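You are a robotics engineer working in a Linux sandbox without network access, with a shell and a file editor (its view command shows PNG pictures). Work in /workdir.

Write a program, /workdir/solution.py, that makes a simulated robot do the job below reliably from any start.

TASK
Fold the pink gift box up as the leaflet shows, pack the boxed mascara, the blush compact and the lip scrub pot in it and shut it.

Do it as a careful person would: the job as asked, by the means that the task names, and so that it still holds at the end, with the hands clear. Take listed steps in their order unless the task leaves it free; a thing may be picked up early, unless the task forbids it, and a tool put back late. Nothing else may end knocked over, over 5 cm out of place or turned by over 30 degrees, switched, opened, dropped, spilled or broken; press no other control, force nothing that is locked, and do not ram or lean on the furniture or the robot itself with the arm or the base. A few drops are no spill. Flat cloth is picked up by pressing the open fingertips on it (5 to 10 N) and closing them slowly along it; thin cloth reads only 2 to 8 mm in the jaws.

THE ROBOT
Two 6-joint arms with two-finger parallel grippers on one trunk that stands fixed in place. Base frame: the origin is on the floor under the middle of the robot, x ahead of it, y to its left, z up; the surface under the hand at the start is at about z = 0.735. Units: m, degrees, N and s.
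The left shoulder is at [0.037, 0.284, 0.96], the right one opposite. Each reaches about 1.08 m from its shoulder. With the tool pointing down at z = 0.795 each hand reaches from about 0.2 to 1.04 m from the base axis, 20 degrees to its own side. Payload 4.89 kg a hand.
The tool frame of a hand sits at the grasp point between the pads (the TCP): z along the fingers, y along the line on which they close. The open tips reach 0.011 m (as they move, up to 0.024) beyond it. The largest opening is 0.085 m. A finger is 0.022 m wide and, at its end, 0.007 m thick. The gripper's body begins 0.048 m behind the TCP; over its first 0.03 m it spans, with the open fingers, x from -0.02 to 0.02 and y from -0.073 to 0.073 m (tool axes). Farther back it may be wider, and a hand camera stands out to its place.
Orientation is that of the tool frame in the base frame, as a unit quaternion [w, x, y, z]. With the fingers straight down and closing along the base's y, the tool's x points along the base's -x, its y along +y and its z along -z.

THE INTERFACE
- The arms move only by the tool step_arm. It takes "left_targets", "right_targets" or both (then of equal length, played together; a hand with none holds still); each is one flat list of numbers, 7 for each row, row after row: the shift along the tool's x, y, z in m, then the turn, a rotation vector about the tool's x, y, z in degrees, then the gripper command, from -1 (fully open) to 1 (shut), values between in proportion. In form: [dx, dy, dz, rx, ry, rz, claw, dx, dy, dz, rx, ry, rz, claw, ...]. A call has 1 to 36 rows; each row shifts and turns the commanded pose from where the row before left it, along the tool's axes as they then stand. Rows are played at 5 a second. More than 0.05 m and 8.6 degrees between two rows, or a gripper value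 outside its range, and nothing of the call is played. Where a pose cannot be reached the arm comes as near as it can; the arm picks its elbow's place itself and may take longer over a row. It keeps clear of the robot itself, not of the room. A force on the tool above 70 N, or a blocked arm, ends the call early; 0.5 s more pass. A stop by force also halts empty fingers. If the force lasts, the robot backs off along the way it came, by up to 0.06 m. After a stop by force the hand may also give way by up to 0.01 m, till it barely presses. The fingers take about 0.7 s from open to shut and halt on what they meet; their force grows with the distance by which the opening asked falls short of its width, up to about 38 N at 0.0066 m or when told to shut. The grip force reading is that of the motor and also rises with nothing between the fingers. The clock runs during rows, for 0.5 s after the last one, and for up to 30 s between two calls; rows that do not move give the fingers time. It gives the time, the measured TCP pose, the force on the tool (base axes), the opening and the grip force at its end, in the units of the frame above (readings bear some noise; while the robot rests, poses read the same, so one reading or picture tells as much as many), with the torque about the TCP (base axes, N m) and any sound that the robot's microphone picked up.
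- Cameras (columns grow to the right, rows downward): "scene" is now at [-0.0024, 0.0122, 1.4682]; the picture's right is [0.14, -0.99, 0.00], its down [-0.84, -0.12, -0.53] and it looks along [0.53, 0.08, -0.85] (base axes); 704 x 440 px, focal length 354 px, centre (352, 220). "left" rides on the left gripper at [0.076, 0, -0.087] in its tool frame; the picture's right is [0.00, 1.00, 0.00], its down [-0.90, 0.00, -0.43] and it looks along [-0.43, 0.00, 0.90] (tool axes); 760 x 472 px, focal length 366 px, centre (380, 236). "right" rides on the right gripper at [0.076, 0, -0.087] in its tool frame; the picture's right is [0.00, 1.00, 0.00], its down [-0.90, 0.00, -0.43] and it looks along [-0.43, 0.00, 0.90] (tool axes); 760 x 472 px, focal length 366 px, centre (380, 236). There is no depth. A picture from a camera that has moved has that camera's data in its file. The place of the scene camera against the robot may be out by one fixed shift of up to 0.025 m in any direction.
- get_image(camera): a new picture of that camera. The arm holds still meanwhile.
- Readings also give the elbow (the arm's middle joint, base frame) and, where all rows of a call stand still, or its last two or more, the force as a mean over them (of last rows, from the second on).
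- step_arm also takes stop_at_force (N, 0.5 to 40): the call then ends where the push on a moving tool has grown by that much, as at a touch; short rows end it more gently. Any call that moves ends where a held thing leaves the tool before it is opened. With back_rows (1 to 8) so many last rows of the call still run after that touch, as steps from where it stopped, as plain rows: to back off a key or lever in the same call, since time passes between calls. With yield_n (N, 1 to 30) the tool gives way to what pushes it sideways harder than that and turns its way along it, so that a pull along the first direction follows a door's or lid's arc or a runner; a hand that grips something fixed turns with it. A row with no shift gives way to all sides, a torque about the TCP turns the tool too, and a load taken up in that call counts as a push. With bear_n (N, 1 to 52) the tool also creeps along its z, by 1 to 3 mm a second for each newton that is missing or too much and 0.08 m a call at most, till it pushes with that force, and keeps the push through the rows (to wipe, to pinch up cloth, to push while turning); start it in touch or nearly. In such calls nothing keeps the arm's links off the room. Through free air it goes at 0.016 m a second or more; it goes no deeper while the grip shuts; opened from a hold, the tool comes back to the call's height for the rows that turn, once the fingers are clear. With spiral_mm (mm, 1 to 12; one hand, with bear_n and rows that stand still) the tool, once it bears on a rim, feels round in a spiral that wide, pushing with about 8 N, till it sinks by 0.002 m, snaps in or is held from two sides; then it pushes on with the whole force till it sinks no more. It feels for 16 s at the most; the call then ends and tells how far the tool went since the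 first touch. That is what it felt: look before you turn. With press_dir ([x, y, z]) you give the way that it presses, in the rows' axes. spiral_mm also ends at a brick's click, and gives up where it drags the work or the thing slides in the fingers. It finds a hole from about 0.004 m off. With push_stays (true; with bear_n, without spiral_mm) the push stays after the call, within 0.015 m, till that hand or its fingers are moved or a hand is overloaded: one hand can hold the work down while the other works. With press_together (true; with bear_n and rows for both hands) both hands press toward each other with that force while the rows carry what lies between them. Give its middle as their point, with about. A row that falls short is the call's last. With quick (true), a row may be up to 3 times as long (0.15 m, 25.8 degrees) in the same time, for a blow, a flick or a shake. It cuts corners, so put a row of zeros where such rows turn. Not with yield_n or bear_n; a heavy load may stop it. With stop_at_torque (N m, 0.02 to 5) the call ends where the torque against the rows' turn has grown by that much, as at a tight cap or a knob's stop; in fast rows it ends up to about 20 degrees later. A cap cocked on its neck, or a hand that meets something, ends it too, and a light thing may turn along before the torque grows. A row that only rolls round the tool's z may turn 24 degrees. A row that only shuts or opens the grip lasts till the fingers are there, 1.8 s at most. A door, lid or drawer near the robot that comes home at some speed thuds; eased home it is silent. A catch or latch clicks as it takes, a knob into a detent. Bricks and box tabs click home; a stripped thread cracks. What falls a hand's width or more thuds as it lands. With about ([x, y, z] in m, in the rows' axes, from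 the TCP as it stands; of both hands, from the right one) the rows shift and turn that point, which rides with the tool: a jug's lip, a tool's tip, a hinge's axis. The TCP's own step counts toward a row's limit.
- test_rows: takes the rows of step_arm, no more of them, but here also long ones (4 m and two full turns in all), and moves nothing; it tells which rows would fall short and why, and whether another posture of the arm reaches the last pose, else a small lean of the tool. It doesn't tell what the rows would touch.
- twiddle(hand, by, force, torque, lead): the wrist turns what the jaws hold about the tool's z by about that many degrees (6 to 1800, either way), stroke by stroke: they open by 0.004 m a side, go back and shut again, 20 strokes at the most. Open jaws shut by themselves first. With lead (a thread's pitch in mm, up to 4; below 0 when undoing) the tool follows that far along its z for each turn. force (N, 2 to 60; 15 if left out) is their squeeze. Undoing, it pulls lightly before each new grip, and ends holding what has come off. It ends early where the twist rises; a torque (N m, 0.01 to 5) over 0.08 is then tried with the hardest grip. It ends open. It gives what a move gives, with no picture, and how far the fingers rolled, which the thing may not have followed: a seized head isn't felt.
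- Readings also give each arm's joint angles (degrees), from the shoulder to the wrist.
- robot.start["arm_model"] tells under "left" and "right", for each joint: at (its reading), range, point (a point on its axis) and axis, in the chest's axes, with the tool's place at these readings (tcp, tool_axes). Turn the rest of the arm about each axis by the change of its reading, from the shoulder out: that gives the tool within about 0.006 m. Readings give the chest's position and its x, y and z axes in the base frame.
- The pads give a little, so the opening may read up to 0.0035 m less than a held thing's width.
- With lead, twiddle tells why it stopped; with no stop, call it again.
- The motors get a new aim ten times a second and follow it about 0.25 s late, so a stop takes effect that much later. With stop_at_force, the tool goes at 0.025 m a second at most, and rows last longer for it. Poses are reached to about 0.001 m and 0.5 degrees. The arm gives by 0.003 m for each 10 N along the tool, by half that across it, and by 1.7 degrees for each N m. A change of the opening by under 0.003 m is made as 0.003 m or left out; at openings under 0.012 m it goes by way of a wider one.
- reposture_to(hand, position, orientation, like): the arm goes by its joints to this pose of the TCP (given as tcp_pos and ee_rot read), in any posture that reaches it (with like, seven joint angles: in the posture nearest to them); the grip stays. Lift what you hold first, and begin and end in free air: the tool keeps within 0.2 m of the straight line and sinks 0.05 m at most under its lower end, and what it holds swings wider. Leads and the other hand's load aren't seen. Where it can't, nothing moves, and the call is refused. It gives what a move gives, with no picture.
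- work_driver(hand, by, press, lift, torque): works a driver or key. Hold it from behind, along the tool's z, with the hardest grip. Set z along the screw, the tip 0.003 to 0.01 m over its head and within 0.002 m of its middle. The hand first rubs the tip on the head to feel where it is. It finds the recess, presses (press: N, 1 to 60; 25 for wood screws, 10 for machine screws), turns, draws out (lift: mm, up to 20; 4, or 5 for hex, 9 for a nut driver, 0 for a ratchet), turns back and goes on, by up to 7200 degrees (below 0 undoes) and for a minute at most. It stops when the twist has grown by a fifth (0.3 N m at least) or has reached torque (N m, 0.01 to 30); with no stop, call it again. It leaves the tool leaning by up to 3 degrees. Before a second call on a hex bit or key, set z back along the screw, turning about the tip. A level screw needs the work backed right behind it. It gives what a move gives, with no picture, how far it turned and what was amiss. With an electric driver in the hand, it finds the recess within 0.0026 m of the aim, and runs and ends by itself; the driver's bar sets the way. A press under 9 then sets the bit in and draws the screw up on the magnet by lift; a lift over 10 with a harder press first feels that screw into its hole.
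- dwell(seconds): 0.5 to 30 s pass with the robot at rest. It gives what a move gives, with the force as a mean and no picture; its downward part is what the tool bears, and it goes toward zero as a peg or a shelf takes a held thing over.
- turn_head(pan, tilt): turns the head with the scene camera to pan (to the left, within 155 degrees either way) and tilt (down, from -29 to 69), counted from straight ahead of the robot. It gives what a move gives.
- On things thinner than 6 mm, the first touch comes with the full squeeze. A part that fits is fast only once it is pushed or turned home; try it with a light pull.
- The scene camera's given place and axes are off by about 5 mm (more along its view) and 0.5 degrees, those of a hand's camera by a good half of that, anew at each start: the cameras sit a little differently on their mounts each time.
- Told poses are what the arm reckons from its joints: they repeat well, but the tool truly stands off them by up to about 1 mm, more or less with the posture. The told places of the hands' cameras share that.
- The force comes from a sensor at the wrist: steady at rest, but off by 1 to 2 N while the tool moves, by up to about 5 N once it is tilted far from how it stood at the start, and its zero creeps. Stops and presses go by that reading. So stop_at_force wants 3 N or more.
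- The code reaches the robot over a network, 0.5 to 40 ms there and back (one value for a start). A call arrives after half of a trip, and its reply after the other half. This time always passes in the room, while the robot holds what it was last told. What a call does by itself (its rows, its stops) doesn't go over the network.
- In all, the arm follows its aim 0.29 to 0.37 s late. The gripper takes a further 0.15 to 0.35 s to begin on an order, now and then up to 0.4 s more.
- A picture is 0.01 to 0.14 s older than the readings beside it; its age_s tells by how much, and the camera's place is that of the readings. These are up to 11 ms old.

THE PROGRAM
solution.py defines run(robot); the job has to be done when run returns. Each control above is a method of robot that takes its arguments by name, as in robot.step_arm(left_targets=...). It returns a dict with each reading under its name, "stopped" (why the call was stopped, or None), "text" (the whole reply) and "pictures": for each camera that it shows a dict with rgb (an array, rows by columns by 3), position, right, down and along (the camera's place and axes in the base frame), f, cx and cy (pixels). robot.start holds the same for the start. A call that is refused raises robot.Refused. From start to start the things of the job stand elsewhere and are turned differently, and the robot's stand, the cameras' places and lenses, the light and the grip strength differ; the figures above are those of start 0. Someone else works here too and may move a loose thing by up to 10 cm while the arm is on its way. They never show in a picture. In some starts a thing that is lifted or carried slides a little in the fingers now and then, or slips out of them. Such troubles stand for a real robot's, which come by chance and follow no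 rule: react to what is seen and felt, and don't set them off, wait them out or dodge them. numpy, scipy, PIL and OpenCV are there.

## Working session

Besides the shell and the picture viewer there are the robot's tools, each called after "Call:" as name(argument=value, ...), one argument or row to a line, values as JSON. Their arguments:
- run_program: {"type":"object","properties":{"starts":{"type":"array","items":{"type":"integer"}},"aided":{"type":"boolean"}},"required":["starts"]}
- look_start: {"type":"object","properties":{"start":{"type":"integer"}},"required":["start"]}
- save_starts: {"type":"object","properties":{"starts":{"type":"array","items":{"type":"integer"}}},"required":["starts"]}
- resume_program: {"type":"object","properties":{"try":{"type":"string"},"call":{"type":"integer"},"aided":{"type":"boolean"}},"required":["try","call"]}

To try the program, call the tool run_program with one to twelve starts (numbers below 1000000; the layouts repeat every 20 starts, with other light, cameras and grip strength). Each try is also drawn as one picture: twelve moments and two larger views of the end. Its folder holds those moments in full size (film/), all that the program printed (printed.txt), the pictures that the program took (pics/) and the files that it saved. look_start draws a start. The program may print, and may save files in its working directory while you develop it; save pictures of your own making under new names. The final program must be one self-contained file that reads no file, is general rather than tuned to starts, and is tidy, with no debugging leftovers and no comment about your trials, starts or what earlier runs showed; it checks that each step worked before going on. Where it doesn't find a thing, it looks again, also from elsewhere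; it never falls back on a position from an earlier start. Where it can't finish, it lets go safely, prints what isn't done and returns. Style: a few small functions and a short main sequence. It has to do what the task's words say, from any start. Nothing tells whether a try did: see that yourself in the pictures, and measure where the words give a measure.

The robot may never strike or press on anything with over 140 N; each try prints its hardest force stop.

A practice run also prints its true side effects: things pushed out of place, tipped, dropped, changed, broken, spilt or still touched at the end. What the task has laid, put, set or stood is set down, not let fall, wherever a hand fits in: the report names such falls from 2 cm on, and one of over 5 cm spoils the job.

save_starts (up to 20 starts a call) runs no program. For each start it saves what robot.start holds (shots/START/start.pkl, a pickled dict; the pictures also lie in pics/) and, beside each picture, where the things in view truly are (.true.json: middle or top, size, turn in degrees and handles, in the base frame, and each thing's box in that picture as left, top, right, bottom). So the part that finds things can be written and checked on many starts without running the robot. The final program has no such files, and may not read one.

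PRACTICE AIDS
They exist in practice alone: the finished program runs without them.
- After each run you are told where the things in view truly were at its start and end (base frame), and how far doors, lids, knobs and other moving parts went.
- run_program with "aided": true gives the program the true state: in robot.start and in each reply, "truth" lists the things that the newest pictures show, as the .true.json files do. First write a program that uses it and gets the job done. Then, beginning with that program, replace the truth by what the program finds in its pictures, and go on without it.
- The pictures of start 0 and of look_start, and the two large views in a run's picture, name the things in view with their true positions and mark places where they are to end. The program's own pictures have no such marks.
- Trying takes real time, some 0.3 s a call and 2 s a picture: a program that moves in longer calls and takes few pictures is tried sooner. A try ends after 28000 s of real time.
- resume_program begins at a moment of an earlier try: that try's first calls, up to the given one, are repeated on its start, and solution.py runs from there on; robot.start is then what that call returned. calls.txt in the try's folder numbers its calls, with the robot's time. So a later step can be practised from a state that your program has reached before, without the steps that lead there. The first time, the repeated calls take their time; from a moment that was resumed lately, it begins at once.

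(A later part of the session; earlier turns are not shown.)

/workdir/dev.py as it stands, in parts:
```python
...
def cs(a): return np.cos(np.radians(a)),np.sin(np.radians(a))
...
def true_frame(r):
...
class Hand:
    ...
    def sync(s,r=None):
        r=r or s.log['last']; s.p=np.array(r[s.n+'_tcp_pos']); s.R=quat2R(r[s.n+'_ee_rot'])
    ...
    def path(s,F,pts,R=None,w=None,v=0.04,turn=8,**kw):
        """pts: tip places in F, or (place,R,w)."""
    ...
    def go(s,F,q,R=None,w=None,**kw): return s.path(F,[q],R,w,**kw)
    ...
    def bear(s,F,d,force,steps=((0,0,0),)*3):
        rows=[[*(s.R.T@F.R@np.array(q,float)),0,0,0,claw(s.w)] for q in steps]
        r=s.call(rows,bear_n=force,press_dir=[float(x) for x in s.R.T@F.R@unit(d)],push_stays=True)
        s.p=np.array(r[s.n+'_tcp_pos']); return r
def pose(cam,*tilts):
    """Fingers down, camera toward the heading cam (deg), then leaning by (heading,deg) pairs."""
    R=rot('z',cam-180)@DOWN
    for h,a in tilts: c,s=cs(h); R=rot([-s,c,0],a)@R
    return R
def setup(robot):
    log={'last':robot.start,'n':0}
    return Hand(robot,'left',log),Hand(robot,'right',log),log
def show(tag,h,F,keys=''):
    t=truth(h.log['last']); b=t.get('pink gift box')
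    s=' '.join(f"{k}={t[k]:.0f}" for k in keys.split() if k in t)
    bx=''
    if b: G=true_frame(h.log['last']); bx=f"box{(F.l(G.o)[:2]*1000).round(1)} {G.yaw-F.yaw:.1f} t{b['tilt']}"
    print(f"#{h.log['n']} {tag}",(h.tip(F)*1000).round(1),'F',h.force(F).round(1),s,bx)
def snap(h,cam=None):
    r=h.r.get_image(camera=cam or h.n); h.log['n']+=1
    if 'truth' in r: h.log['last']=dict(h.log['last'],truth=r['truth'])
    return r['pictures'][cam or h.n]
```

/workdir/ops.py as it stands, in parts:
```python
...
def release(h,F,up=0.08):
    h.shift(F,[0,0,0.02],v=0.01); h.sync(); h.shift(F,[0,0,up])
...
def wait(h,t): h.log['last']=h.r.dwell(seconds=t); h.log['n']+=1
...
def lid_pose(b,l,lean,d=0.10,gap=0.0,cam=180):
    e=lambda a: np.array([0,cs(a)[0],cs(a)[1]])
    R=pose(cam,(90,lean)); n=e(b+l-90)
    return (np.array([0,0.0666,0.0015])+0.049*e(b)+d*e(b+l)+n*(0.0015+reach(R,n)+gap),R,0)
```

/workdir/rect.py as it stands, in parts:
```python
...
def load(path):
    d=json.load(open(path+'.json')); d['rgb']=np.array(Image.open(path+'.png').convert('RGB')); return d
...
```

```bash
cd /workdir; ls; cat lib.py dev.py ops.py solution.py
```

```text
__pycache__
dev.py
grip.pkl
gripview.py
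lib.py
ops.py
pics
reachmap.py
rect.py
runs
shots
solution.py
start0
v
import numpy as np, json, pickle
from scipy.spatial.transform import Rotation as Rot
from PIL import Image
np.set_printoptions(precision=4,suppress=True,linewidth=200)
def quat2R(q): return Rot.from_quat([q[1],q[2],q[3],q[0]]).as_matrix()
def R2quat(R):
    q=Rot.from_matrix(R).as_quat(); return [q[3],q[0],q[1],q[2]]
def rot(axis,deg):
    a=np.array({'x':[1,0,0],'y':[0,1,0],'z':[0,0,1]}[axis] if isinstance(axis,str) else axis,float)
    return Rot.from_rotvec(a/np.linalg.norm(a)*np.radians(deg)).as_matrix()
DOWN=np.diag([-1.,1,-1])
def claw(w): return float(np.clip(1-2*w/0.085,-1,1))
class Bot:
    def __init__(s,robot):
        s.r=robot; s.last=robot.start
        s.p={h:np.array(s.last[h+'_tcp_pos']) for h in('left','right')}
        s.R={h:quat2R(s.last[h+'_ee_rot']) for h in('left','right')}
        s.g={h:claw(s.last[h+'_gripper_width']) for h in('left','right')}
    def go(s,h,p=None,R=None,g=None,v=0.04,w=7,n=1,**kw):
        p0,R0=s.p[h],s.R[h]
        p=p0 if p is None else np.array(p,float); R=R0 if R is None else R; g=s.g[h] if g is None else g
        rv=Rot.from_matrix(R0.T@R).as_rotvec()
        N=max(n,int(np.ceil(np.linalg.norm(p-p0)/v)),int(np.ceil(np.degrees(np.linalg.norm(rv))/w)))
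        rows=[];Rc=R0
        for i in range(N):
            rows.append(list(Rc.T@(p-p0)/N)+list(np.degrees(rv/N))+[g]); Rc=Rc@Rot.from_rotvec(rv/N).as_matrix()
        for i in range(0,N,36):
            s.last=s.r.step_arm(**{h+'_targets':[float(x) for r in rows[i:i+36] for x in r]},**kw)
            if s.last['stopped']: print('  !',s.last['stopped'][8:100]); break
        s.g[h]=g
        if s.last['stopped']:
            s.p[h]=np.array(s.last[h+'_tcp_pos']); s.R[h]=quat2R(s.last[h+'_ee_rot'])
        else: s.p[h],s.R[h]=p,R
        return s.last

SHORT={'right side':'RS','left side':'LS','right front ear':'RFE','left front ear':'LFE','right back ear':'RBE','left back ear':'LBE','front wall':'FW','wall top':'WT','inner wall':'IW','back wall':'BW','lid':'LID','lid flap':'FL','right lid wing':'RW','left lid wing':'LW'}
def tr(r,tag=''):
    s=''
    for t in r.get('truth',[]):
        n=t['name'].replace('pink gift box ','')
        if n in SHORT: s+=f" {SHORT[n]}={t['now']:.0f}"
        if n=='pink gift box': s=f" box={t['centre']},{t['yaw']},t{t['tilt']}"+s
    print(f"[{tag}]",s)
def st(r,h):
    return f"{h[0]} p={r[h+'_tcp_pos']} F={r[h+'_contact_force']} w={r[h+'_gripper_width']} {'STOP' if r['stopped'] else ''}"
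def extra(r):
    import re
    return [l for l in r['text'].split('\n') if not re.match(r'(left_|right_|chest|head pan|clock|left joints|right joints|stop)',l)] or ''
def truth(r):
    d={}
    for t in r.get('truth',[]):
        n=t['name'].replace('pink gift box ','')
        if n in SHORT: d[SHORT[n]]=t['now']
        else: d[n]=t
    return d
import numpy as np, re
from scipy.spatial.transform import Rotation as Rot
from lib import rot,quat2R,DOWN,truth,extra,SHORT
np.set_printoptions(precision=4,suppress=True,linewidth=200)
TABLE=0.735
def claw(w): return float(np.clip(1-2*w/0.085,-1,1))
def tipz(w): return 0.0235-0.0572+np.sqrt(0.0575**2-(w/2-0.0057)**2)
def unit(v): v=np.array(v,float); return v/np.linalg.norm(v)
def cs(a): return np.cos(np.radians(a)),np.sin(np.radians(a))
class Frame:
    def __init__(s,xy,yaw): s.o=np.array([xy[0],xy[1],TABLE]); s.yaw=yaw; s.R=rot('z',yaw)
    def w(s,q): return s.o+s.R@np.array(q,float)
    def l(s,p): return s.R.T@(np.array(p)-s.o)
FLAT={'pink gift box':(0,0),'right side':(0.1087,0),'left side':(-0.1087,0),'front wall':(0,-0.0912),'back wall':(0,0.0911),'lid':(0,0.1773),'inner wall':(0,-0.1467)}
PIV={'right side':(0.084,0),'left side':(-0.084,0),'front wall':(0,-0.0666),'back wall':(0,0.0666)}
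def true_frame(r):
    A=[];B=[]
    T={t['name'].replace('pink gift box ',''):t for t in r['truth']}
    b=T['pink gift box']; A.append((0,0)); B.append(b['centre'][:2])
    for n,q in PIV.items():
        if n in T: A.append(q); B.append(T[n]['pivot'][:2])
    for n,q in FLAT.items():
        if n in T and 'now' in T[n] and abs(T[n]['centre'][2]-0.7365)<0.001: A.append(q); B.append(T[n]['centre'][:2])
    A=np.array(A)@[1,1j];B=np.array(B)@[1,1j]
    z=np.sum(np.conj(A-A.mean())*(B-B.mean()))+0.01*np.exp(1j*np.radians(b['yaw'])); z/=abs(z); o=B.mean()-z*A.mean()
    return Frame((o.real,o.imag),np.degrees(np.angle(z)))
class Hand:
    def __init__(s,robot,name,log):
        s.r=robot; s.n=name; s.log=log; s.sync(robot.start); s.w=float(np.clip(robot.start[name+'_gripper_width'],0,0.085))
        if s.w>0.084: s.w=0.085
        if s.w<0.002: s.w=0
    def sync(s,r=None):
        r=r or s.log['last']; s.p=np.array(r[s.n+'_tcp_pos']); s.R=quat2R(r[s.n+'_ee_rot'])
    def tip(s,F):
        r=s.log['last']; return F.l(np.array(r[s.n+'_tcp_pos'])+quat2R(r[s.n+'_ee_rot'])[:,2]*tipz(s.w))
    def force(s,F): return F.R.T@s.log['last'][s.n+'_contact_force']
    def call(s,rows,**kw):
        for i in range(0,len(rows),36):
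            r=s.r.step_arm(**{s.n+'_targets':[float(x) for row in rows[i:i+36] for x in row]},**kw); s.log['last']=r; s.log['n']+=1
            if r['stopped'] and 'as much as was asked' not in r['stopped']: print('  !',s.n,r['stopped'][:200])
            if extra(r): print('  >',s.n,str(extra(r))[:300])
            if 'out of reach' in r['text']: raise RuntimeError('reach')
            if r['stopped']: s.sync(r); break
        return r
    def path(s,F,pts,R=None,w=None,v=0.04,turn=8,**kw):
        """pts: tip places in F, or (place,R,w)."""
        rows=[]
        for q in pts:
            Rq,wq=R,w
            if len(q)==3 and np.ndim(q[0]): q,Rq,wq=q
            R1=s.R if Rq is None else F.R@Rq; w1=s.w if wq is None else wq
            t0=s.p+s.R[:,2]*tipz(s.w); t1=F.w(q); rv=Rot.from_matrix(s.R.T@R1).as_rotvec(); w0=s.w
            N=int(max(1,np.ceil(np.linalg.norm(t1-t0)/v),np.ceil(np.degrees(np.linalg.norm(rv))/turn),np.ceil(abs(w1-w0)/0.025)))
            for i in range(1,N+1):
                Rn=s.R@Rot.from_rotvec(rv/N).as_matrix(); s.w=w0+(w1-w0)*i/N
                pn=t0+(t1-t0)*i/N-Rn[:,2]*tipz(s.w)
                rows.append([*(s.R.T@(pn-s.p)),*np.degrees(rv/N),claw(s.w)]); s.p,s.R=pn,Rn
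        return s.call(rows,**kw)
    def go(s,F,q,R=None,w=None,**kw): return s.path(F,[q],R,w,**kw)
    def shift(s,F,d,**kw): return s.go(F,F.l(s.p+s.R[:,2]*tipz(s.w))+d,**kw)
    def bear(s,F,d,force,steps=((0,0,0),)*3):
        rows=[[*(s.R.T@F.R@np.array(q,float)),0,0,0,claw(s.w)] for q in steps]
        r=s.call(rows,bear_n=force,press_dir=[float(x) for x in s.R.T@F.R@unit(d)],push_stays=True)
        s.p=np.array(r[s.n+'_tcp_pos']); return r
def pose(cam,*tilts):
    """Fingers down, camera toward the heading cam (deg), then leaning by (heading,deg) pairs."""
    R=rot('z',cam-180)@DOWN
    for h,a in tilts: c,s=cs(h); R=rot([-s,c,0],a)@R
    return R
def setup(robot):
    log={'last':robot.start,'n':0}
    return Hand(robot,'left',log),Hand(robot,'right',log),log
def show(tag,h,F,keys=''):
    t=truth(h.log['last']); b=t.get('pink gift box')
    s=' '.join(f"{k}={t[k]:.0f}" for k in keys.split() if k in t)
    bx=''
    if b: G=true_frame(h.log['last']); bx=f"box{(F.l(G.o)[:2]*1000).round(1)} {G.yaw-F.yaw:.1f} t{b['tilt']}"
    print(f"#{h.log['n']} {tag}",(h.tip(F)*1000).round(1),'F',h.force(F).round(1),s,bx)
def snap(h,cam=None):
    r=h.r.get_image(camera=cam or h.n); h.log['n']+=1
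    if 'truth' in r: h.log['last']=dict(h.log['last'],truth=r['truth'])
    return r['pictures'][cam or h.n]
from dev import *
Z=np.array([0,0,1.])
def hold(h,F,q,R,w,force):
    h.path(F,[[q[0],q[1],0.09]],R,w)
    h.go(F,[q[0],q[1],0.012],v=0.03)
    h.bear(F,-Z,force,[(0,0,0)]*6)
def release(h,F,up=0.08):
    h.shift(F,[0,0,0.02],v=0.01); h.sync(); h.shift(F,[0,0,up])
def pry(h,F,hinge,out,length,R,top=48,force=13,keys='',show=lambda *a:None):
    """hinge: point on the crease, out: unit vector toward the free edge."""
    hinge=np.array(hinge,float); out=np.array(out,float)
    start=hinge+out*(length+0.0065+0.005)
    h.path(F,[start+Z*0.08],R,0); h.go(F,start+Z*0.012,v=0.03)
    h.go(F,start-Z*0.002,v=0.0007,stop_at_force=3); show('touch',h,F,keys)
    h.shift(F,-out*0.004-Z*0.0003,v=0.001)
    for i in range(3):
        h.bear(F,-out,force); show('bear',h,F,keys)
        if h.force(F)@out>0.65*force: break
    arc=lambda a: length*(out*cs(a)[0]+Z*cs(a)[1])
    for a in range(0,top,12):
        h.bear(F,-arc(a+4),force,[arc(a+k+3)-arc(a+k) for k in range(0,12,3)]); show('up',h,F,keys)
    h.shift(F,out*0.025,v=0.006); h.sync(); globals()['show']('off',h,F,keys)
def low(R):
    """height of the tip's middle over its lowest corner, closed fingers"""
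    return abs(R[2,0])*0.011+abs(R[2,1])*0.0065
def wait(h,t): h.log['last']=h.r.dwell(seconds=t); h.log['n']+=1
def fold_over(h,F,hinge,out,length,R,keys='',side=np.zeros(3),end=167,r=0.03,t=8):
    hinge=np.array(hinge,float); out=np.array(out,float); z0=low(R)+0.001; k=length/0.0495
    P=lambda x,z,y=0: hinge+out*x+Z*(z+z0)+side*y
    at=lambda a: P(r*cs(a)[0]+0.0015*cs(a)[1]+0.0065,0.0005+r*cs(a)[1]-0.0015*cs(a)[0],1)
    h.path(F,[P(length+0.02,0.03),P(length+0.016,0.0)],R,0,v=0.015)
    h.path(F,[P(0.045*k+0.0125,0.001),P(0.038*k+0.0125,0.016*k),P(0.025*k+0.0125,0.027*k,0.5),P(0.008+0.0125,0.03*k,1),P(0.0125,0.03*k,1),at(110),at(130)],v=0.005); h.path(F,[at(145),at(end)],v=0.002); show(end,h,F,keys)
    wait(h,t)
    h.path(F,[at(a) for a in (150,130,110,90,75)],v=0.006); h.path(F,[P(0.03,0.04,1),P(0.03,0.085,1)],v=0.02); show('rel',h,F,keys)
def fold_ear(h,F,sx,sy,R,keys,end=155,z=0.024,r=0.038):
    def at(a,gap=0.015):
        c,s=cs(a); inward=r*s-gap*c; along=r*c+gap*s
        return np.array([sx*(0.084+0.003-inward),sy*(0.0633+along),z])
    h.path(F,[at(0,0.026)+Z*0.07,at(0,0.026)],R,0,v=0.025)
    h.path(F,[at(a) for a in np.linspace(0,end,12)],v=0.008); show(end,h,F,keys)
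    wait(h,8)
    h.path(F,[at(end-20),at(end-45),at(end-45)+Z*0.07],v=0.012); show('rel',h,F,keys)
def reach(R,n):
    """how far the closed fingertip stands out from its middle along n"""
    return abs(n@R[:,0])*0.011+abs(n@R[:,1])*0.0065
def ear(h,F,sx,sy,keys,end=154,z=0.007,r=0.044,t=7,verbose=False):
    def at(a,gap=0.0,up=0):
        c,s=cs(a); along=np.array([-sx*s,sy*c,0]); n=np.array([sx*c,sy*s,0])
        R=pose(180 if sy<0 else 270-sx*(90-max(a,0)),(90*sy,25 if sy<0 else 9*max(s,0)),(0,sx*min(0,14*c)))
        lift=np.interp(a,[0,45,90,150],[0,0.003,0.002,0])
        return (np.array([sx*0.084,sy*0.0633,0])+along*r+n*(0.0015+reach(R,n)+gap)+Z*(z+up+low(R)+lift),R,0)
    h.path(F,[(np.array([0,0.03*sy,0.11]),pose(-90),0),at(-42,0.008,0.08),at(-42,0.008)],v=0.025)
    for a0,a1 in ((-42,0),(0,30),(30,60),(60,90),(90,120),(120,end)):
        h.path(F,[at(a) for a in np.linspace(a0,a1,4)[1:]],v=0.008)
        if verbose: show(a1,h,F,keys)
    wait(h,t)
    h.path(F,[at(a) for a in (end-20,end-40,end-60,end-80)]+[at(end-80,0.004,0.07)],v=0.015); show('rel',h,F,keys)
def nudge(h,F,sx,keys):
    R=pose(180,(-90,20))
    h.path(F,[[sx*0.112,-0.02,0.09],[sx*0.112,-0.02,0.036]],R,0,v=0.025)
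    h.path(F,[[sx*0.0955,-0.02,0.036]],v=0.003); show('nudge',h,F,keys)
    h.path(F,[[sx*0.108,-0.02,0.036],[sx*0.108,-0.02,0.1]],v=0.02); show('rel',h,F,keys)
def chain(phi,psi,d):
    """point on the inner wall's outer face and that face's normal"""
    e=lambda a: np.array([0,-cs(a)[0],cs(a)[1]])
    n=-e(phi+psi+90)
    return np.array([0,-0.0666,0.0015])+0.049*e(phi)+0.007*e(phi+psi/2)+d*e(phi+psi)+0.0015*n,n
def roll_pose(phi,psi,lean,w=None,d=0.034,cam=180):
    R=pose(cam,(-90,lean)); c,n=chain(phi,psi,d); e=np.array([0,cs(lean)[0],cs(lean)[1]])
    A=c+n*abs(n@e)*0.00325
    if w is None:
        m=np.array([0,-cs(phi)[1],-cs(phi)[0]])
        w=((A-np.array([0,-0.0666,0.0015]))@m-0.0015)/(e@m)-0.00325
    return (A-e*(0.00325+w/2),R,w)
def lid_pose(b,l,lean,d=0.10,gap=0.0,cam=180):
    e=lambda a: np.array([0,cs(a)[0],cs(a)[1]])
    R=pose(cam,(90,lean)); n=e(b+l-90)
    return (np.array([0,0.0666,0.0015])+0.049*e(b)+d*e(b+l)+n*(0.0015+reach(R,n)+gap),R,0)
import sys; sys.path.insert(0,'/workdir')
from ops import *
def run(robot):
    L,R,log=setup(robot); snap(R,'scene'); F=true_frame(log['last'])
    now=lambda: true_frame(log['last'])
    A='BW LID FL LW RW LBE RBE'
    release(R,F); P=pose(180,(-90,15))
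    R.path(F,[[0,-0.057,0.09],[0,-0.057,0.062]],P,0,v=0.02); R.bear(F,-Z,25,[(0,0,0)]*6); snap(R,'scene'); show('hold',R,F,A)
    pry(L,now(),[0,0.1155,0],[0,1,0],0.125,pose(180),keys=A,top=36,force=7,show=show)
    F=now()
    L.path(F,[([0,0.26,0.05],pose(180,(90,35)),0),([0,0.255,0.007],pose(180,(90,35)),0),([0,0.235,0.008],pose(180,(90,35)),0)],v=0.012)
    for k in ((15,10,35,0.115),(35,10,35,0.11),(60,10,35,0.105),(90,10,35)):
        L.path(F,[lid_pose(*k)],v=0.008); show(k,L,F,A)
    wait(L,5); L.path(F,[lid_pose(b,8,35) for b in (80,70,60,50,40)],v=0.008); show('rel',L,F,A); snap(R,'scene')
    for k in ((70,10,35),(90,10,35),(90,25,32),(90,40,30)):
        L.path(F,[lid_pose(*k)],v=0.008); show(k,L,F,A)
    release(R,F,0.02); R.go(F,[0,-0.16,0.1],pose(-90,(-90,40)))
    for k in ((89,52,25),(88,62,22),(86,70,20),(86,76,18),(86,81,15),(87,85,15),(90,88,15)):
        L.path(F,[lid_pose(*k)],v=0.004); show(k,L,F,A)
        if k[1]==76: snap(R)
    for f in (5,12): L.bear(F,-Z,f,[(0,0,0)]*8); show(f,L,F,A)
    release(L,F); wait(L,5); snap(R); show('rel',L,F,A)
```

```bash
cd /workdir; ls runs runs/029_start19 runs/029_start19/pics runs/029_start19/film runs/030_start19/film v; tail -30 runs/029_start19/printed.txt; cat runs/029_start19/solution.py; tail -5 runs/029_start19/calls.txt
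```

```text
runs:
002_start0
003_start19
004_start19
005_start19
006_start19
007_start19
008_start19
009_start19
010_start19
011_start19
012_start19
013_start19
014_start19
015_start19
016_start19
017_start19
018_start19
019_start19
020_start19
021_start19
022_start19
023_start19
024_start19
025_start19
026_start19
027_start19
028_start19
029_start19
030_start19

runs/029_start19:
calls.txt
film
film.png
pics
printed.txt
solution.py

runs/029_start19/film:
00_273s.png
01_288s.png
02_295s.png
03_310s.png
04_322s.png
05_340s.png
06_360s.png
07_379s.png
08_401s.png
09_411s.png
10_434s.png
11_450s.png

runs/029_start19/pics:
164_scene.json
164_scene.png
180_scene.json
180_scene.png
226_scene.json
226_scene.png
244_left.json
244_left.png

runs/030_start19/film:
00_294s.png
01_309s.png
02_326s.png
03_364s.png
04_385s.png
05_407s.png
06_429s.png
07_450s.png
08_457s.png
09_494s.png
10_521s.png
11_529s.png

v:
a.png
b.png
r0.png
r1.png
r2.png
r3.png
scenes0.png
scenes1.png
scenes2.png
tops.png
  > right ['heard: click, click']
#3 5 [ -0.1 -62.   53.2] F [ 0.2 -0.   4.9] LS=90 RS=90 FW=90 WT=81 IW=98 box[0. 0.] 0.0 t0
#4 12 [ -0.2 -61.8  53. ] F [-1.4 -0.9 11.5] LS=90 RS=90 FW=90 WT=81 IW=98 box[0. 0.] 0.0 t0
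#5 25 [ -0.2 -60.9  52. ] F [-3.9  0.  23. ] LS=90 RS=90 FW=90 WT=90 IW=89 box[ 0.2 -0. ] 0.0 t0
 1.3471]
right_tcp_pos: [0.4407, 0.0808, 0.8105]
right_ee_rot: [0.002, -0.092, 0.996, -0.002]
right_contact_force: [-3.8, -0.7, 23.0]
right_mean force: [-5.1, -1.16, 23.05]
right_still pressing with: 25
right_moment: [-0.08, 0.09, 0.0]
right_gripper_width: 0.0
right_grasp_force: 32.6
right_joint angles: [40.6, 32.4, 0.0, 100.4, 132.9, 90.3, 30.0]
right_elbow: [0.2291, -0.2661, 1.319]
right joints allow a turn about the tool's z of: [140.0, -200.0]
chest position: [-0.0007, -0.0005, 0.9599]
chest axes: [[1.0, 0.0, 0.0009], [0.0, 1.0, 0.0004], [-0.0009, -0.0004, 1.0]]
head pan, tilt: [2.3, 57.2]
#7 rel [ -0.3 -62.8 141.9] F [ 0.5  0.2 -0.5] LS=90 RS=90 FW=89 WT=90 IW=89 box[0.2 0.1] 0.0 t0
#27 off [-127.3  191.8   33.8] F [ 1.4  1.1 -1.6] LW=22 LID=0 BW=-0 box[ 2.6 -0.2] 0.1 t0
#30 172 [-60.  180.2  12.5] F [0.1 1.5 2.6] LW=167 LID=0 BW=-0 box[0. 0.] 0.0 t0
#33 rel [-109.7  180.2   90.1] F [ 0.9  1.2 -1.3] LW=100 LID=0 BW=-0 box[0. 0.] 0.0 t0
#44 off [128.6 190.5  32.5] F [ 0.9  1.6 -1.2] RW=23 LID=0 BW=-0 box[0. 0.] 0.0 t0
#47 172 [ 61.  180.6  13.4] F [1.9 0.7 3.7] RW=164 LID=0 BW=-0 box[-0.  -0.2] 0.0 t0
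#50 rel [110.9 180.7  90.4] F [ 1.6  0.9 -1.7] RW=98 LID=0 BW=-0 box[-0.  -0.2] 0.0 t0
#68 off [  1.  291.6  28.9] F [ 0.5  0.2 -0.1] FL=21 LID=0 BW=-0 box[ 0.1 -0. ] -0.0 t0
#71 172 [ -0.4 219.6   8.3] F [ 0.3 -0.3  4.3] FL=166 LID=0 BW=-0 LW=100 RW=98 box[0. 0.] 0.0 t0
#74 rel [ -0.9 269.3  86.2] F [ 0.1  0.6 -0.8] FL=99 LID=0 BW=-0 LW=100 RW=98 box[0.2 0.1] -0.0 t0
import sys; sys.path.insert(0,'/workdir')
from ops import *
def run(robot):
    L,R,log=setup(robot); snap(R,'scene'); F=true_frame(log['last'])
    now=lambda: true_frame(log['last'])
    A='LS RS FW WT IW'
    RR=pose(-90,(-90,22)); RL=pose(90,(90,22))
    R.path(F,[[0,-0.061,0.075],[0,-0.061,0.06]],pose(180),0,v=0.02)
    for f in (5,12,25):
        R.bear(F,-Z,f,[(0,0,0)]*8); show(f,R,F,A)
    print(log['last']['text'][-600:])
    release(R,F); show('rel',R,F,A); R.go(F,[0,-0.12,0.13],RR)
    release(L,F); hold(L,now(),[0,0.21],RL,0,8); L.bear(F,-Z,8,[(0.001,-0.004,0)]*20); L.bear(F,-Z,35); snap(R,'scene')
    for sx,k in((-1,'LW'),(1,'RW')):
        out=np.array([sx,0,0.]); F=now()
        R.go(F,[sx*0.13,0.17,0.11],RR)
        pry(R,F,[sx*0.0793,0.19,0],out,0.0412,RR,keys=k+' LID BW')
        fold_over(R,now(),[sx*0.0793,0.19,0],out,0.0412,RR,k+' LID BW',side=np.array([0,-0.01,0]),r=0.026,end=172)
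    F=now(); R.go(F,[0.05,0.1,0.12]); release(L,F); L.go(F,[0,0.3,0.1],pose(180))
    hold(R,now(),[0,0.165],RR,0,35); snap(R,'scene')
    pry(L,now(),[0,0.239,0],[0,1,0],0.040,pose(180),keys='FL LID BW')
    fold_over(L,now(),[0,0.239,0],[0,1,0],0.040,pose(180),'FL LID BW LW RW',r=0.026,end=172); snap(L)
202 437.2 s step_arm
203 445.7 s dwell
204 448.3 s step_arm
205 449.9 s step_arm
206 449.9 s get_image
```

View /workdir/start0/pics/000_scene.png

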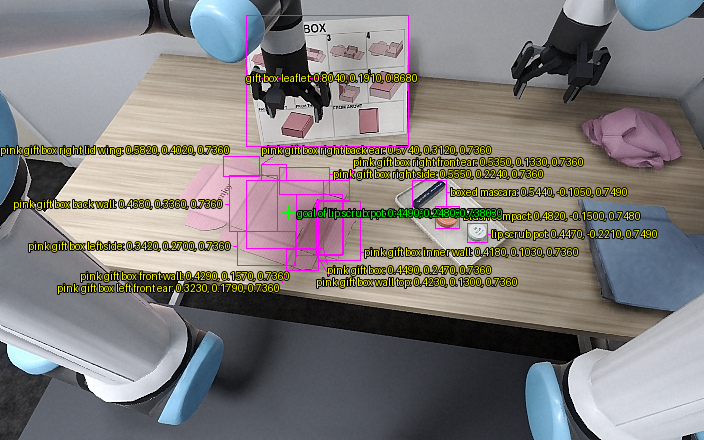

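View /workdir/runs/029_start19/film/11_450s.png

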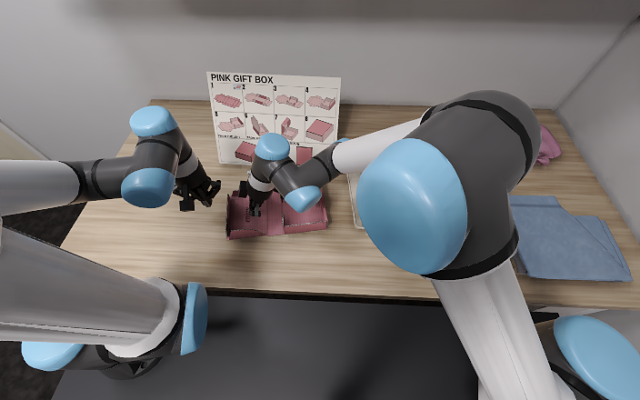

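```bash
cd /workdir; cat runs/030_start19/printed.txt | cut -c1-200; ls runs/002_start0/pics | head -60
```

```text
#6 hold [  0.8 -57.1  51.6] F [-5.1  1.6 25.2] LID=0 FL=99 LW=100 LBE=90 RBE=89 box[-0.2 -0.1] 0.0 t0
#9 touch [  0.7 252.6   0.9] F [0.1 0.2 0. ] LID=0 FL=99 LW=100 RW=98 LBE=90 box[ 0.2 -0. ] 0.0 t0
#11 bear [  0.5 248.2   0.5] F [-1.6  4.9 -0.1] LID=0 FL=116 LW=100 RW=98 LBE=90 box[ 0.2 -0. ] 0.0 t0
#12 up [  0.9 242.   26. ] F [-0.1  1.1 -1.3] LID=1 FL=107 LW=100 RW=98 LBE=90 box[ 0.3 -0. ] -0.0 t0
#13 up [  0.5 229.6  49.6] F [0.7 0.6 0.7] LID=-0 FL=99 LW=100 RW=98 LBE=90 box[ 0.2 -0. ] 0.0 t0
#14 up [  0.9 211.6  69.5] F [-0.3  0.4 -0.3] LID=-0 FL=99 LW=100 RW=98 LBE=90 box[ 0.2 -0. ] 0.0 t0
#15 off [  0.8 236.2  69.5] F [ 0.2 -0.1 -0.1] LID=-0 FL=99 LW=100 RW=98 LBE=90 box[ 0.2 -0. ] 0.0 t0
#17 (15, 10, 35, 0.115) [ -0.6 220.9  56.4] F [0.1 0.7 1.2] LID=0 FL=99 LW=100 RW=98 LBE=90 box[0. 0.] 0.0 t0
#18 (35, 10, 35, 0.11) [ -0.6 189.6 102.2] F [0.2 1.4 0.5] LID=0 FL=99 LW=100 RW=98 LBE=90 box[0. 0.] 0.0 t0
#19 (60, 10, 35, 0.105) [ -0.2 134.1 140. ] F [ 0.5  1.1 -0.2] LID=0 LW=100 RW=98 LBE=90 RBE=89 box[0. 0.] 0.0 t0
#20 (90, 10, 35) [  0.   54.5 150.6] F [0.4 0.6 0.7] BW=-0 LID=0 LBE=90 RBE=89 box[-0.  -0.1] -0.0 t0
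#22 rel [ -0.3 175.5 102.4] F [0.2 1.  1.4] LID=0 FL=99 LW=100 RW=98 LBE=90 box[ 0.2 -0. ] 0.1 t0
#24 (70, 10, 35) [ -0.9 106.5 145.7] F [0.1 1.4 1.1] BW=-0 LID=0 LW=100 LBE=90 RBE=89 box[ 0.4 -0.1] 0.1 t0
#25 (90, 10, 35) [ -0.7  54.  150.3] F [-0.3  0.4  0.9] BW=-0 LID=0 LBE=90 RBE=89 box[ 0.4 -0.1] 0.1 t0
#26 (90, 25, 32) [ -0.7  27.4 144.1] F [0.6 1.  0.9] BW=-0 LID=0 LBE=90 RBE=89 box[ 0.4 -0.1] 0.1 t0
#27 (90, 40, 30) [ -0.    3.4 129.9] F [0.3 0.8 1.1] BW=-0 LID=0 LBE=90 RBE=89 box[ 0.4 -0.1] 0.1 t0
#31 (89, 52, 25) [ -0.8 -10.  115.8] F [-0.1  0.8  0.7] BW=-0 LID=0 LBE=90 RBE=89 box[0.5 0.2] 0.0 t0
#32 (88, 62, 22) [ -1.1 -18.5 103.1] F [0.6 0.8 1. ] BW=-0 LID=0 LBE=90 RBE=89 box[0.5 0.2] 0.0 t0
#33 (86, 70, 20) [ -0.3 -21.9  93.5] F [0.4 0.7 0.7] BW=-0 LID=0 LBE=90 RBE=89 box[0.5 0.2] 0.0 t0
#34 (86, 76, 18) [ -0.5 -26.3  83.3] F [0.6 0.3 0.7] BW=-0 LID=0 LBE=90 RBE=89 box[0.5 0.2] 0.0 t0
#36 (86, 81, 15) [ -1.3 -28.8  75.5] F [0.7 0.9 0.6] BW=-0 LID=0 LBE=90 RBE=89 box[0.5 0.2] 0.0 t0
#37 (87, 85, 15) [ -1.3 -30.8  66.9] F [-0.   1.   0.8] BW=-0 LID=0 LBE=90 RBE=89 box[0.5 0.2] 0.0 t0
#38 (90, 88, 15) [ -0.5 -34.2  57.9] F [0.2 0.3 0.7] BW=-0 LID=0 LBE=90 RBE=89 box[0.5 0.2] 0.0 t0
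#39 5 [ -0.6 -34.2  46.7] F [0.7 0.4 0.8] BW=-0 LID=0 LBE=90 RBE=89 box[0.5 0.2] 0.0 t0
#40 12 [ -0.8 -34.3  19.5] F [0.4 0.5 0.7] BW=-0 LID=0 LBE=90 RBE=89 box[0.5 0.2] 0.0 t0
#44 rel [ -1.7 -34.1 119.2] F [0.6 0.6 0.5] BW=-0 LID=0 LBE=90 RBE=89 box[0.5 0.2] 0.0 t0
000_left.json
000_left.png
000_right.json
000_right.png
000_scene.json
000_scene.png
003_left.json
003_left.png
005_left.json
005_left.png
008_left.json
008_left.png
010_left.json
010_left.png
012_left.json
012_left.png
016_left.json
016_left.png
018_left.json
018_left.png
021_left.json
021_left.png
023_left.json
023_left.png
```

```bash
cd /workdir; python3 -c "
from PIL import Image
import glob
ims=[Image.open(f'runs/002_start0/pics/{n}_left.png') for n in ('003','005','008','010')]
W=Image.new('RGB',(1520,944))
for i,im in enumerate(ims): W.paste(im,((i%2)*760,(i//2)*472))
W.save('v/a.png')
import json
for t in json.load(open('shots/0/pics/000_scene.true.json')):
    if any(k in t['name'] for k in ('back wall','flap','scrub','leaflet')) or t['name']=='pink gift box': print(t)
"
```

```text
Traceback (most recent call last):
  File "<string>", line 10, in <module>
    if any(k in t['name'] for k in ('back wall','flap','scrub','leaflet')) or t['name']=='pink gift box': print(t)
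       ~~~^^^^^^^^^^^^^^^^^^^^^^^^^^^^^^^^^^^^^^^^^^^^^^^^^^^^^^^^^^^^^^^^
  File "<string>", line 10, in <genexpr>
    if any(k in t['name'] for k in ('back wall','flap','scrub','leaflet')) or t['name']=='pink gift box': print(t)
                ~^^^^^^^^
TypeError: string indices must be integers, not 'str'
```

View /workdir/v/a.png

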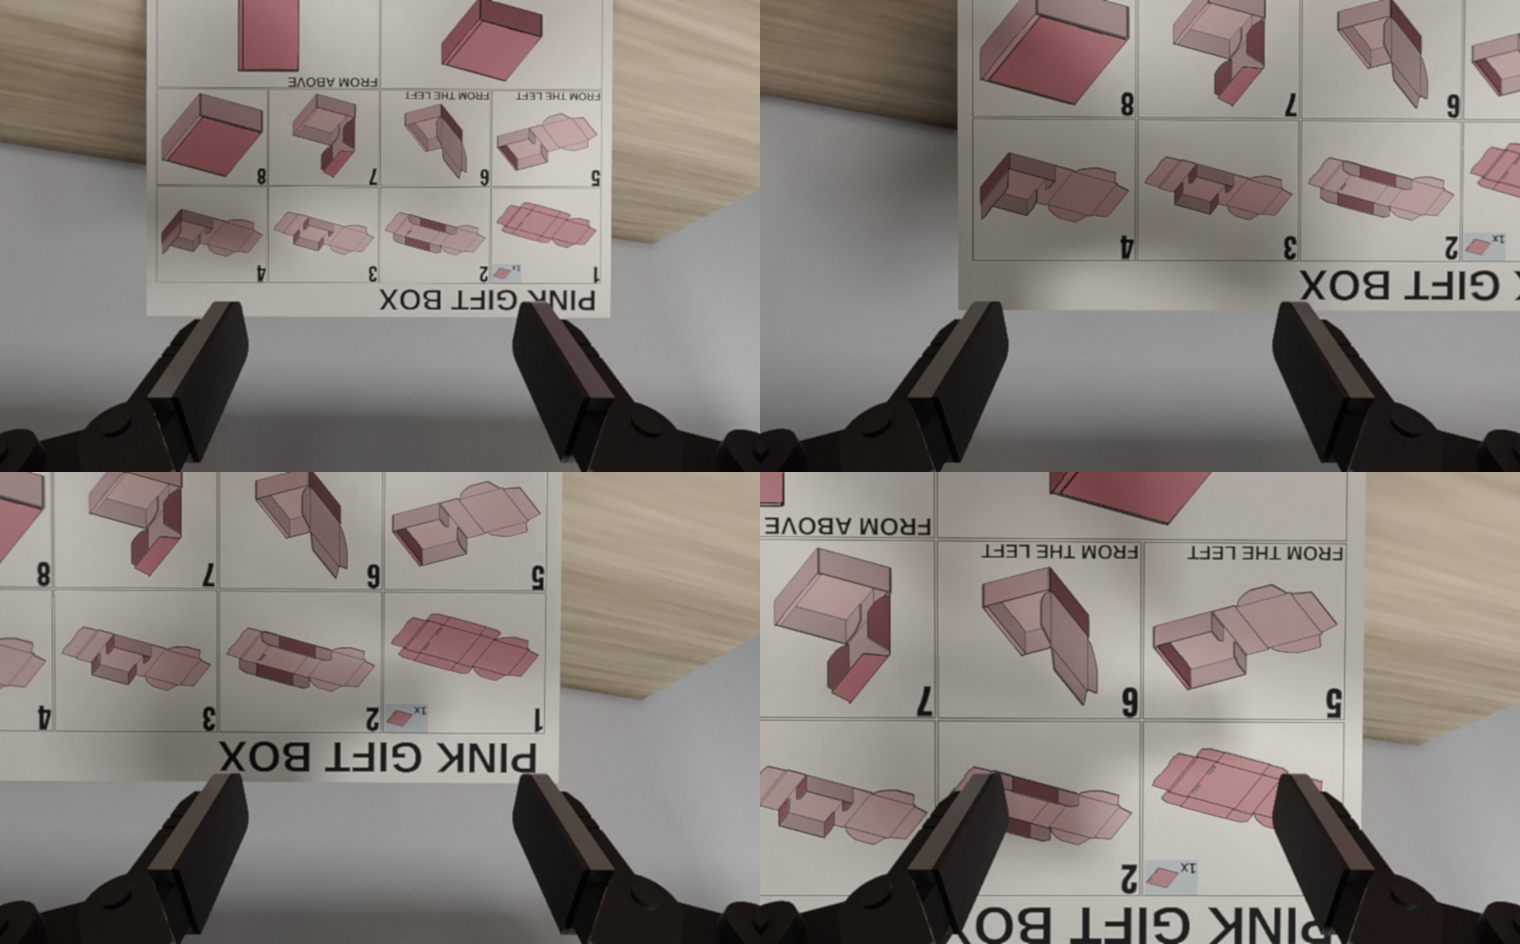

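```bash
cd /workdir; cat > solution.py <<'EOF'
import sys; sys.path.insert(0,'/workdir')
from ops import *
def run(robot):
    L,R,log=setup(robot); snap(R,'scene'); F=true_frame(log['last'])
    now=lambda: true_frame(log['last'])
    A='BW LID FL LW RW LBE RBE'
    release(R,F); P=pose(180,(-90,15))
    R.path(F,[[0,-0.057,0.09],[0,-0.057,0.062]],P,0,v=0.02); R.bear(F,-Z,15,[(0,0,0)]*6); snap(R,'scene'); show('hold',R,F,A)
    F=now()
    def grip(a,f,w,up=0.018):
        e=lambda a: np.array([0,cs(a)[0],cs(a)[1]])
        return (np.array([0,0.0666,0.0015])+0.1724*e(a)+up*e(a+f),pose(180,(-90,a+f-90)),w)
    L.path(F,[grip(0,90,0.03,0.08),grip(0,90,0.03)],v=0.02); L.path(F,[grip(0,90,0)]*4); show('pinch',L,F,A); print(log['last']['left_gripper_width'])
    L.path(F,[grip(a,90-a*0.3,0) for a in (10,20,30,38)],v=0.008); show('lift',L,F,A); wait(L,4)
    L.path(F,[grip(a,90-a*0.1,0) for a in (30,24)],v=0.008); L.path(F,[grip(24,90,0.02)]*3); L.path(F,[grip(24,90,0.02,0.06)],v=0.01); show('rel',L,F,A)
    L.sync()
    L.path(F,[([0,0.27,0.13],pose(180,(90,20)),0),([0,0.27,0.05],pose(180,(90,50)),0),lid_pose(20,0,50,0.108,0.012)],v=0.015); show('under',L,F,A)
    for k in ((35,0,45,0.108),(60,0,40,0.105),(90,0,35,0.105),(90,10,35)):
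        L.path(F,[lid_pose(*k)],v=0.008); show(k,L,F,A)
    wait(L,5); L.path(F,[lid_pose(b,5,40,0.105) for b in (80,70,60,50,40)],v=0.008); show('rel',L,F,A); snap(R,'scene')
    for k in ((70,10,35),(90,10,35),(90,25,32),(90,40,30)):
        L.path(F,[lid_pose(*k)],v=0.008); show(k,L,F,A)
    release(R,F,0.02); R.go(F,[0,-0.16,0.1],pose(-90,(-90,40)))
    for k in ((89,52,25),(88,62,22),(86,70,20),(86,76,18),(86,81,15),(87,85,15),(90,88,15)):
        L.path(F,[lid_pose(*k)],v=0.004); show(k,L,F,A)
        if k[1] in(52,76): snap(R)
    for f in (5,12): L.bear(F,-Z,f,[(0,0,0)]*8); show(f,L,F,A)
    release(L,F); wait(L,5); snap(R); show('rel',L,F,A)
EOF
```

```text
(no output)
```

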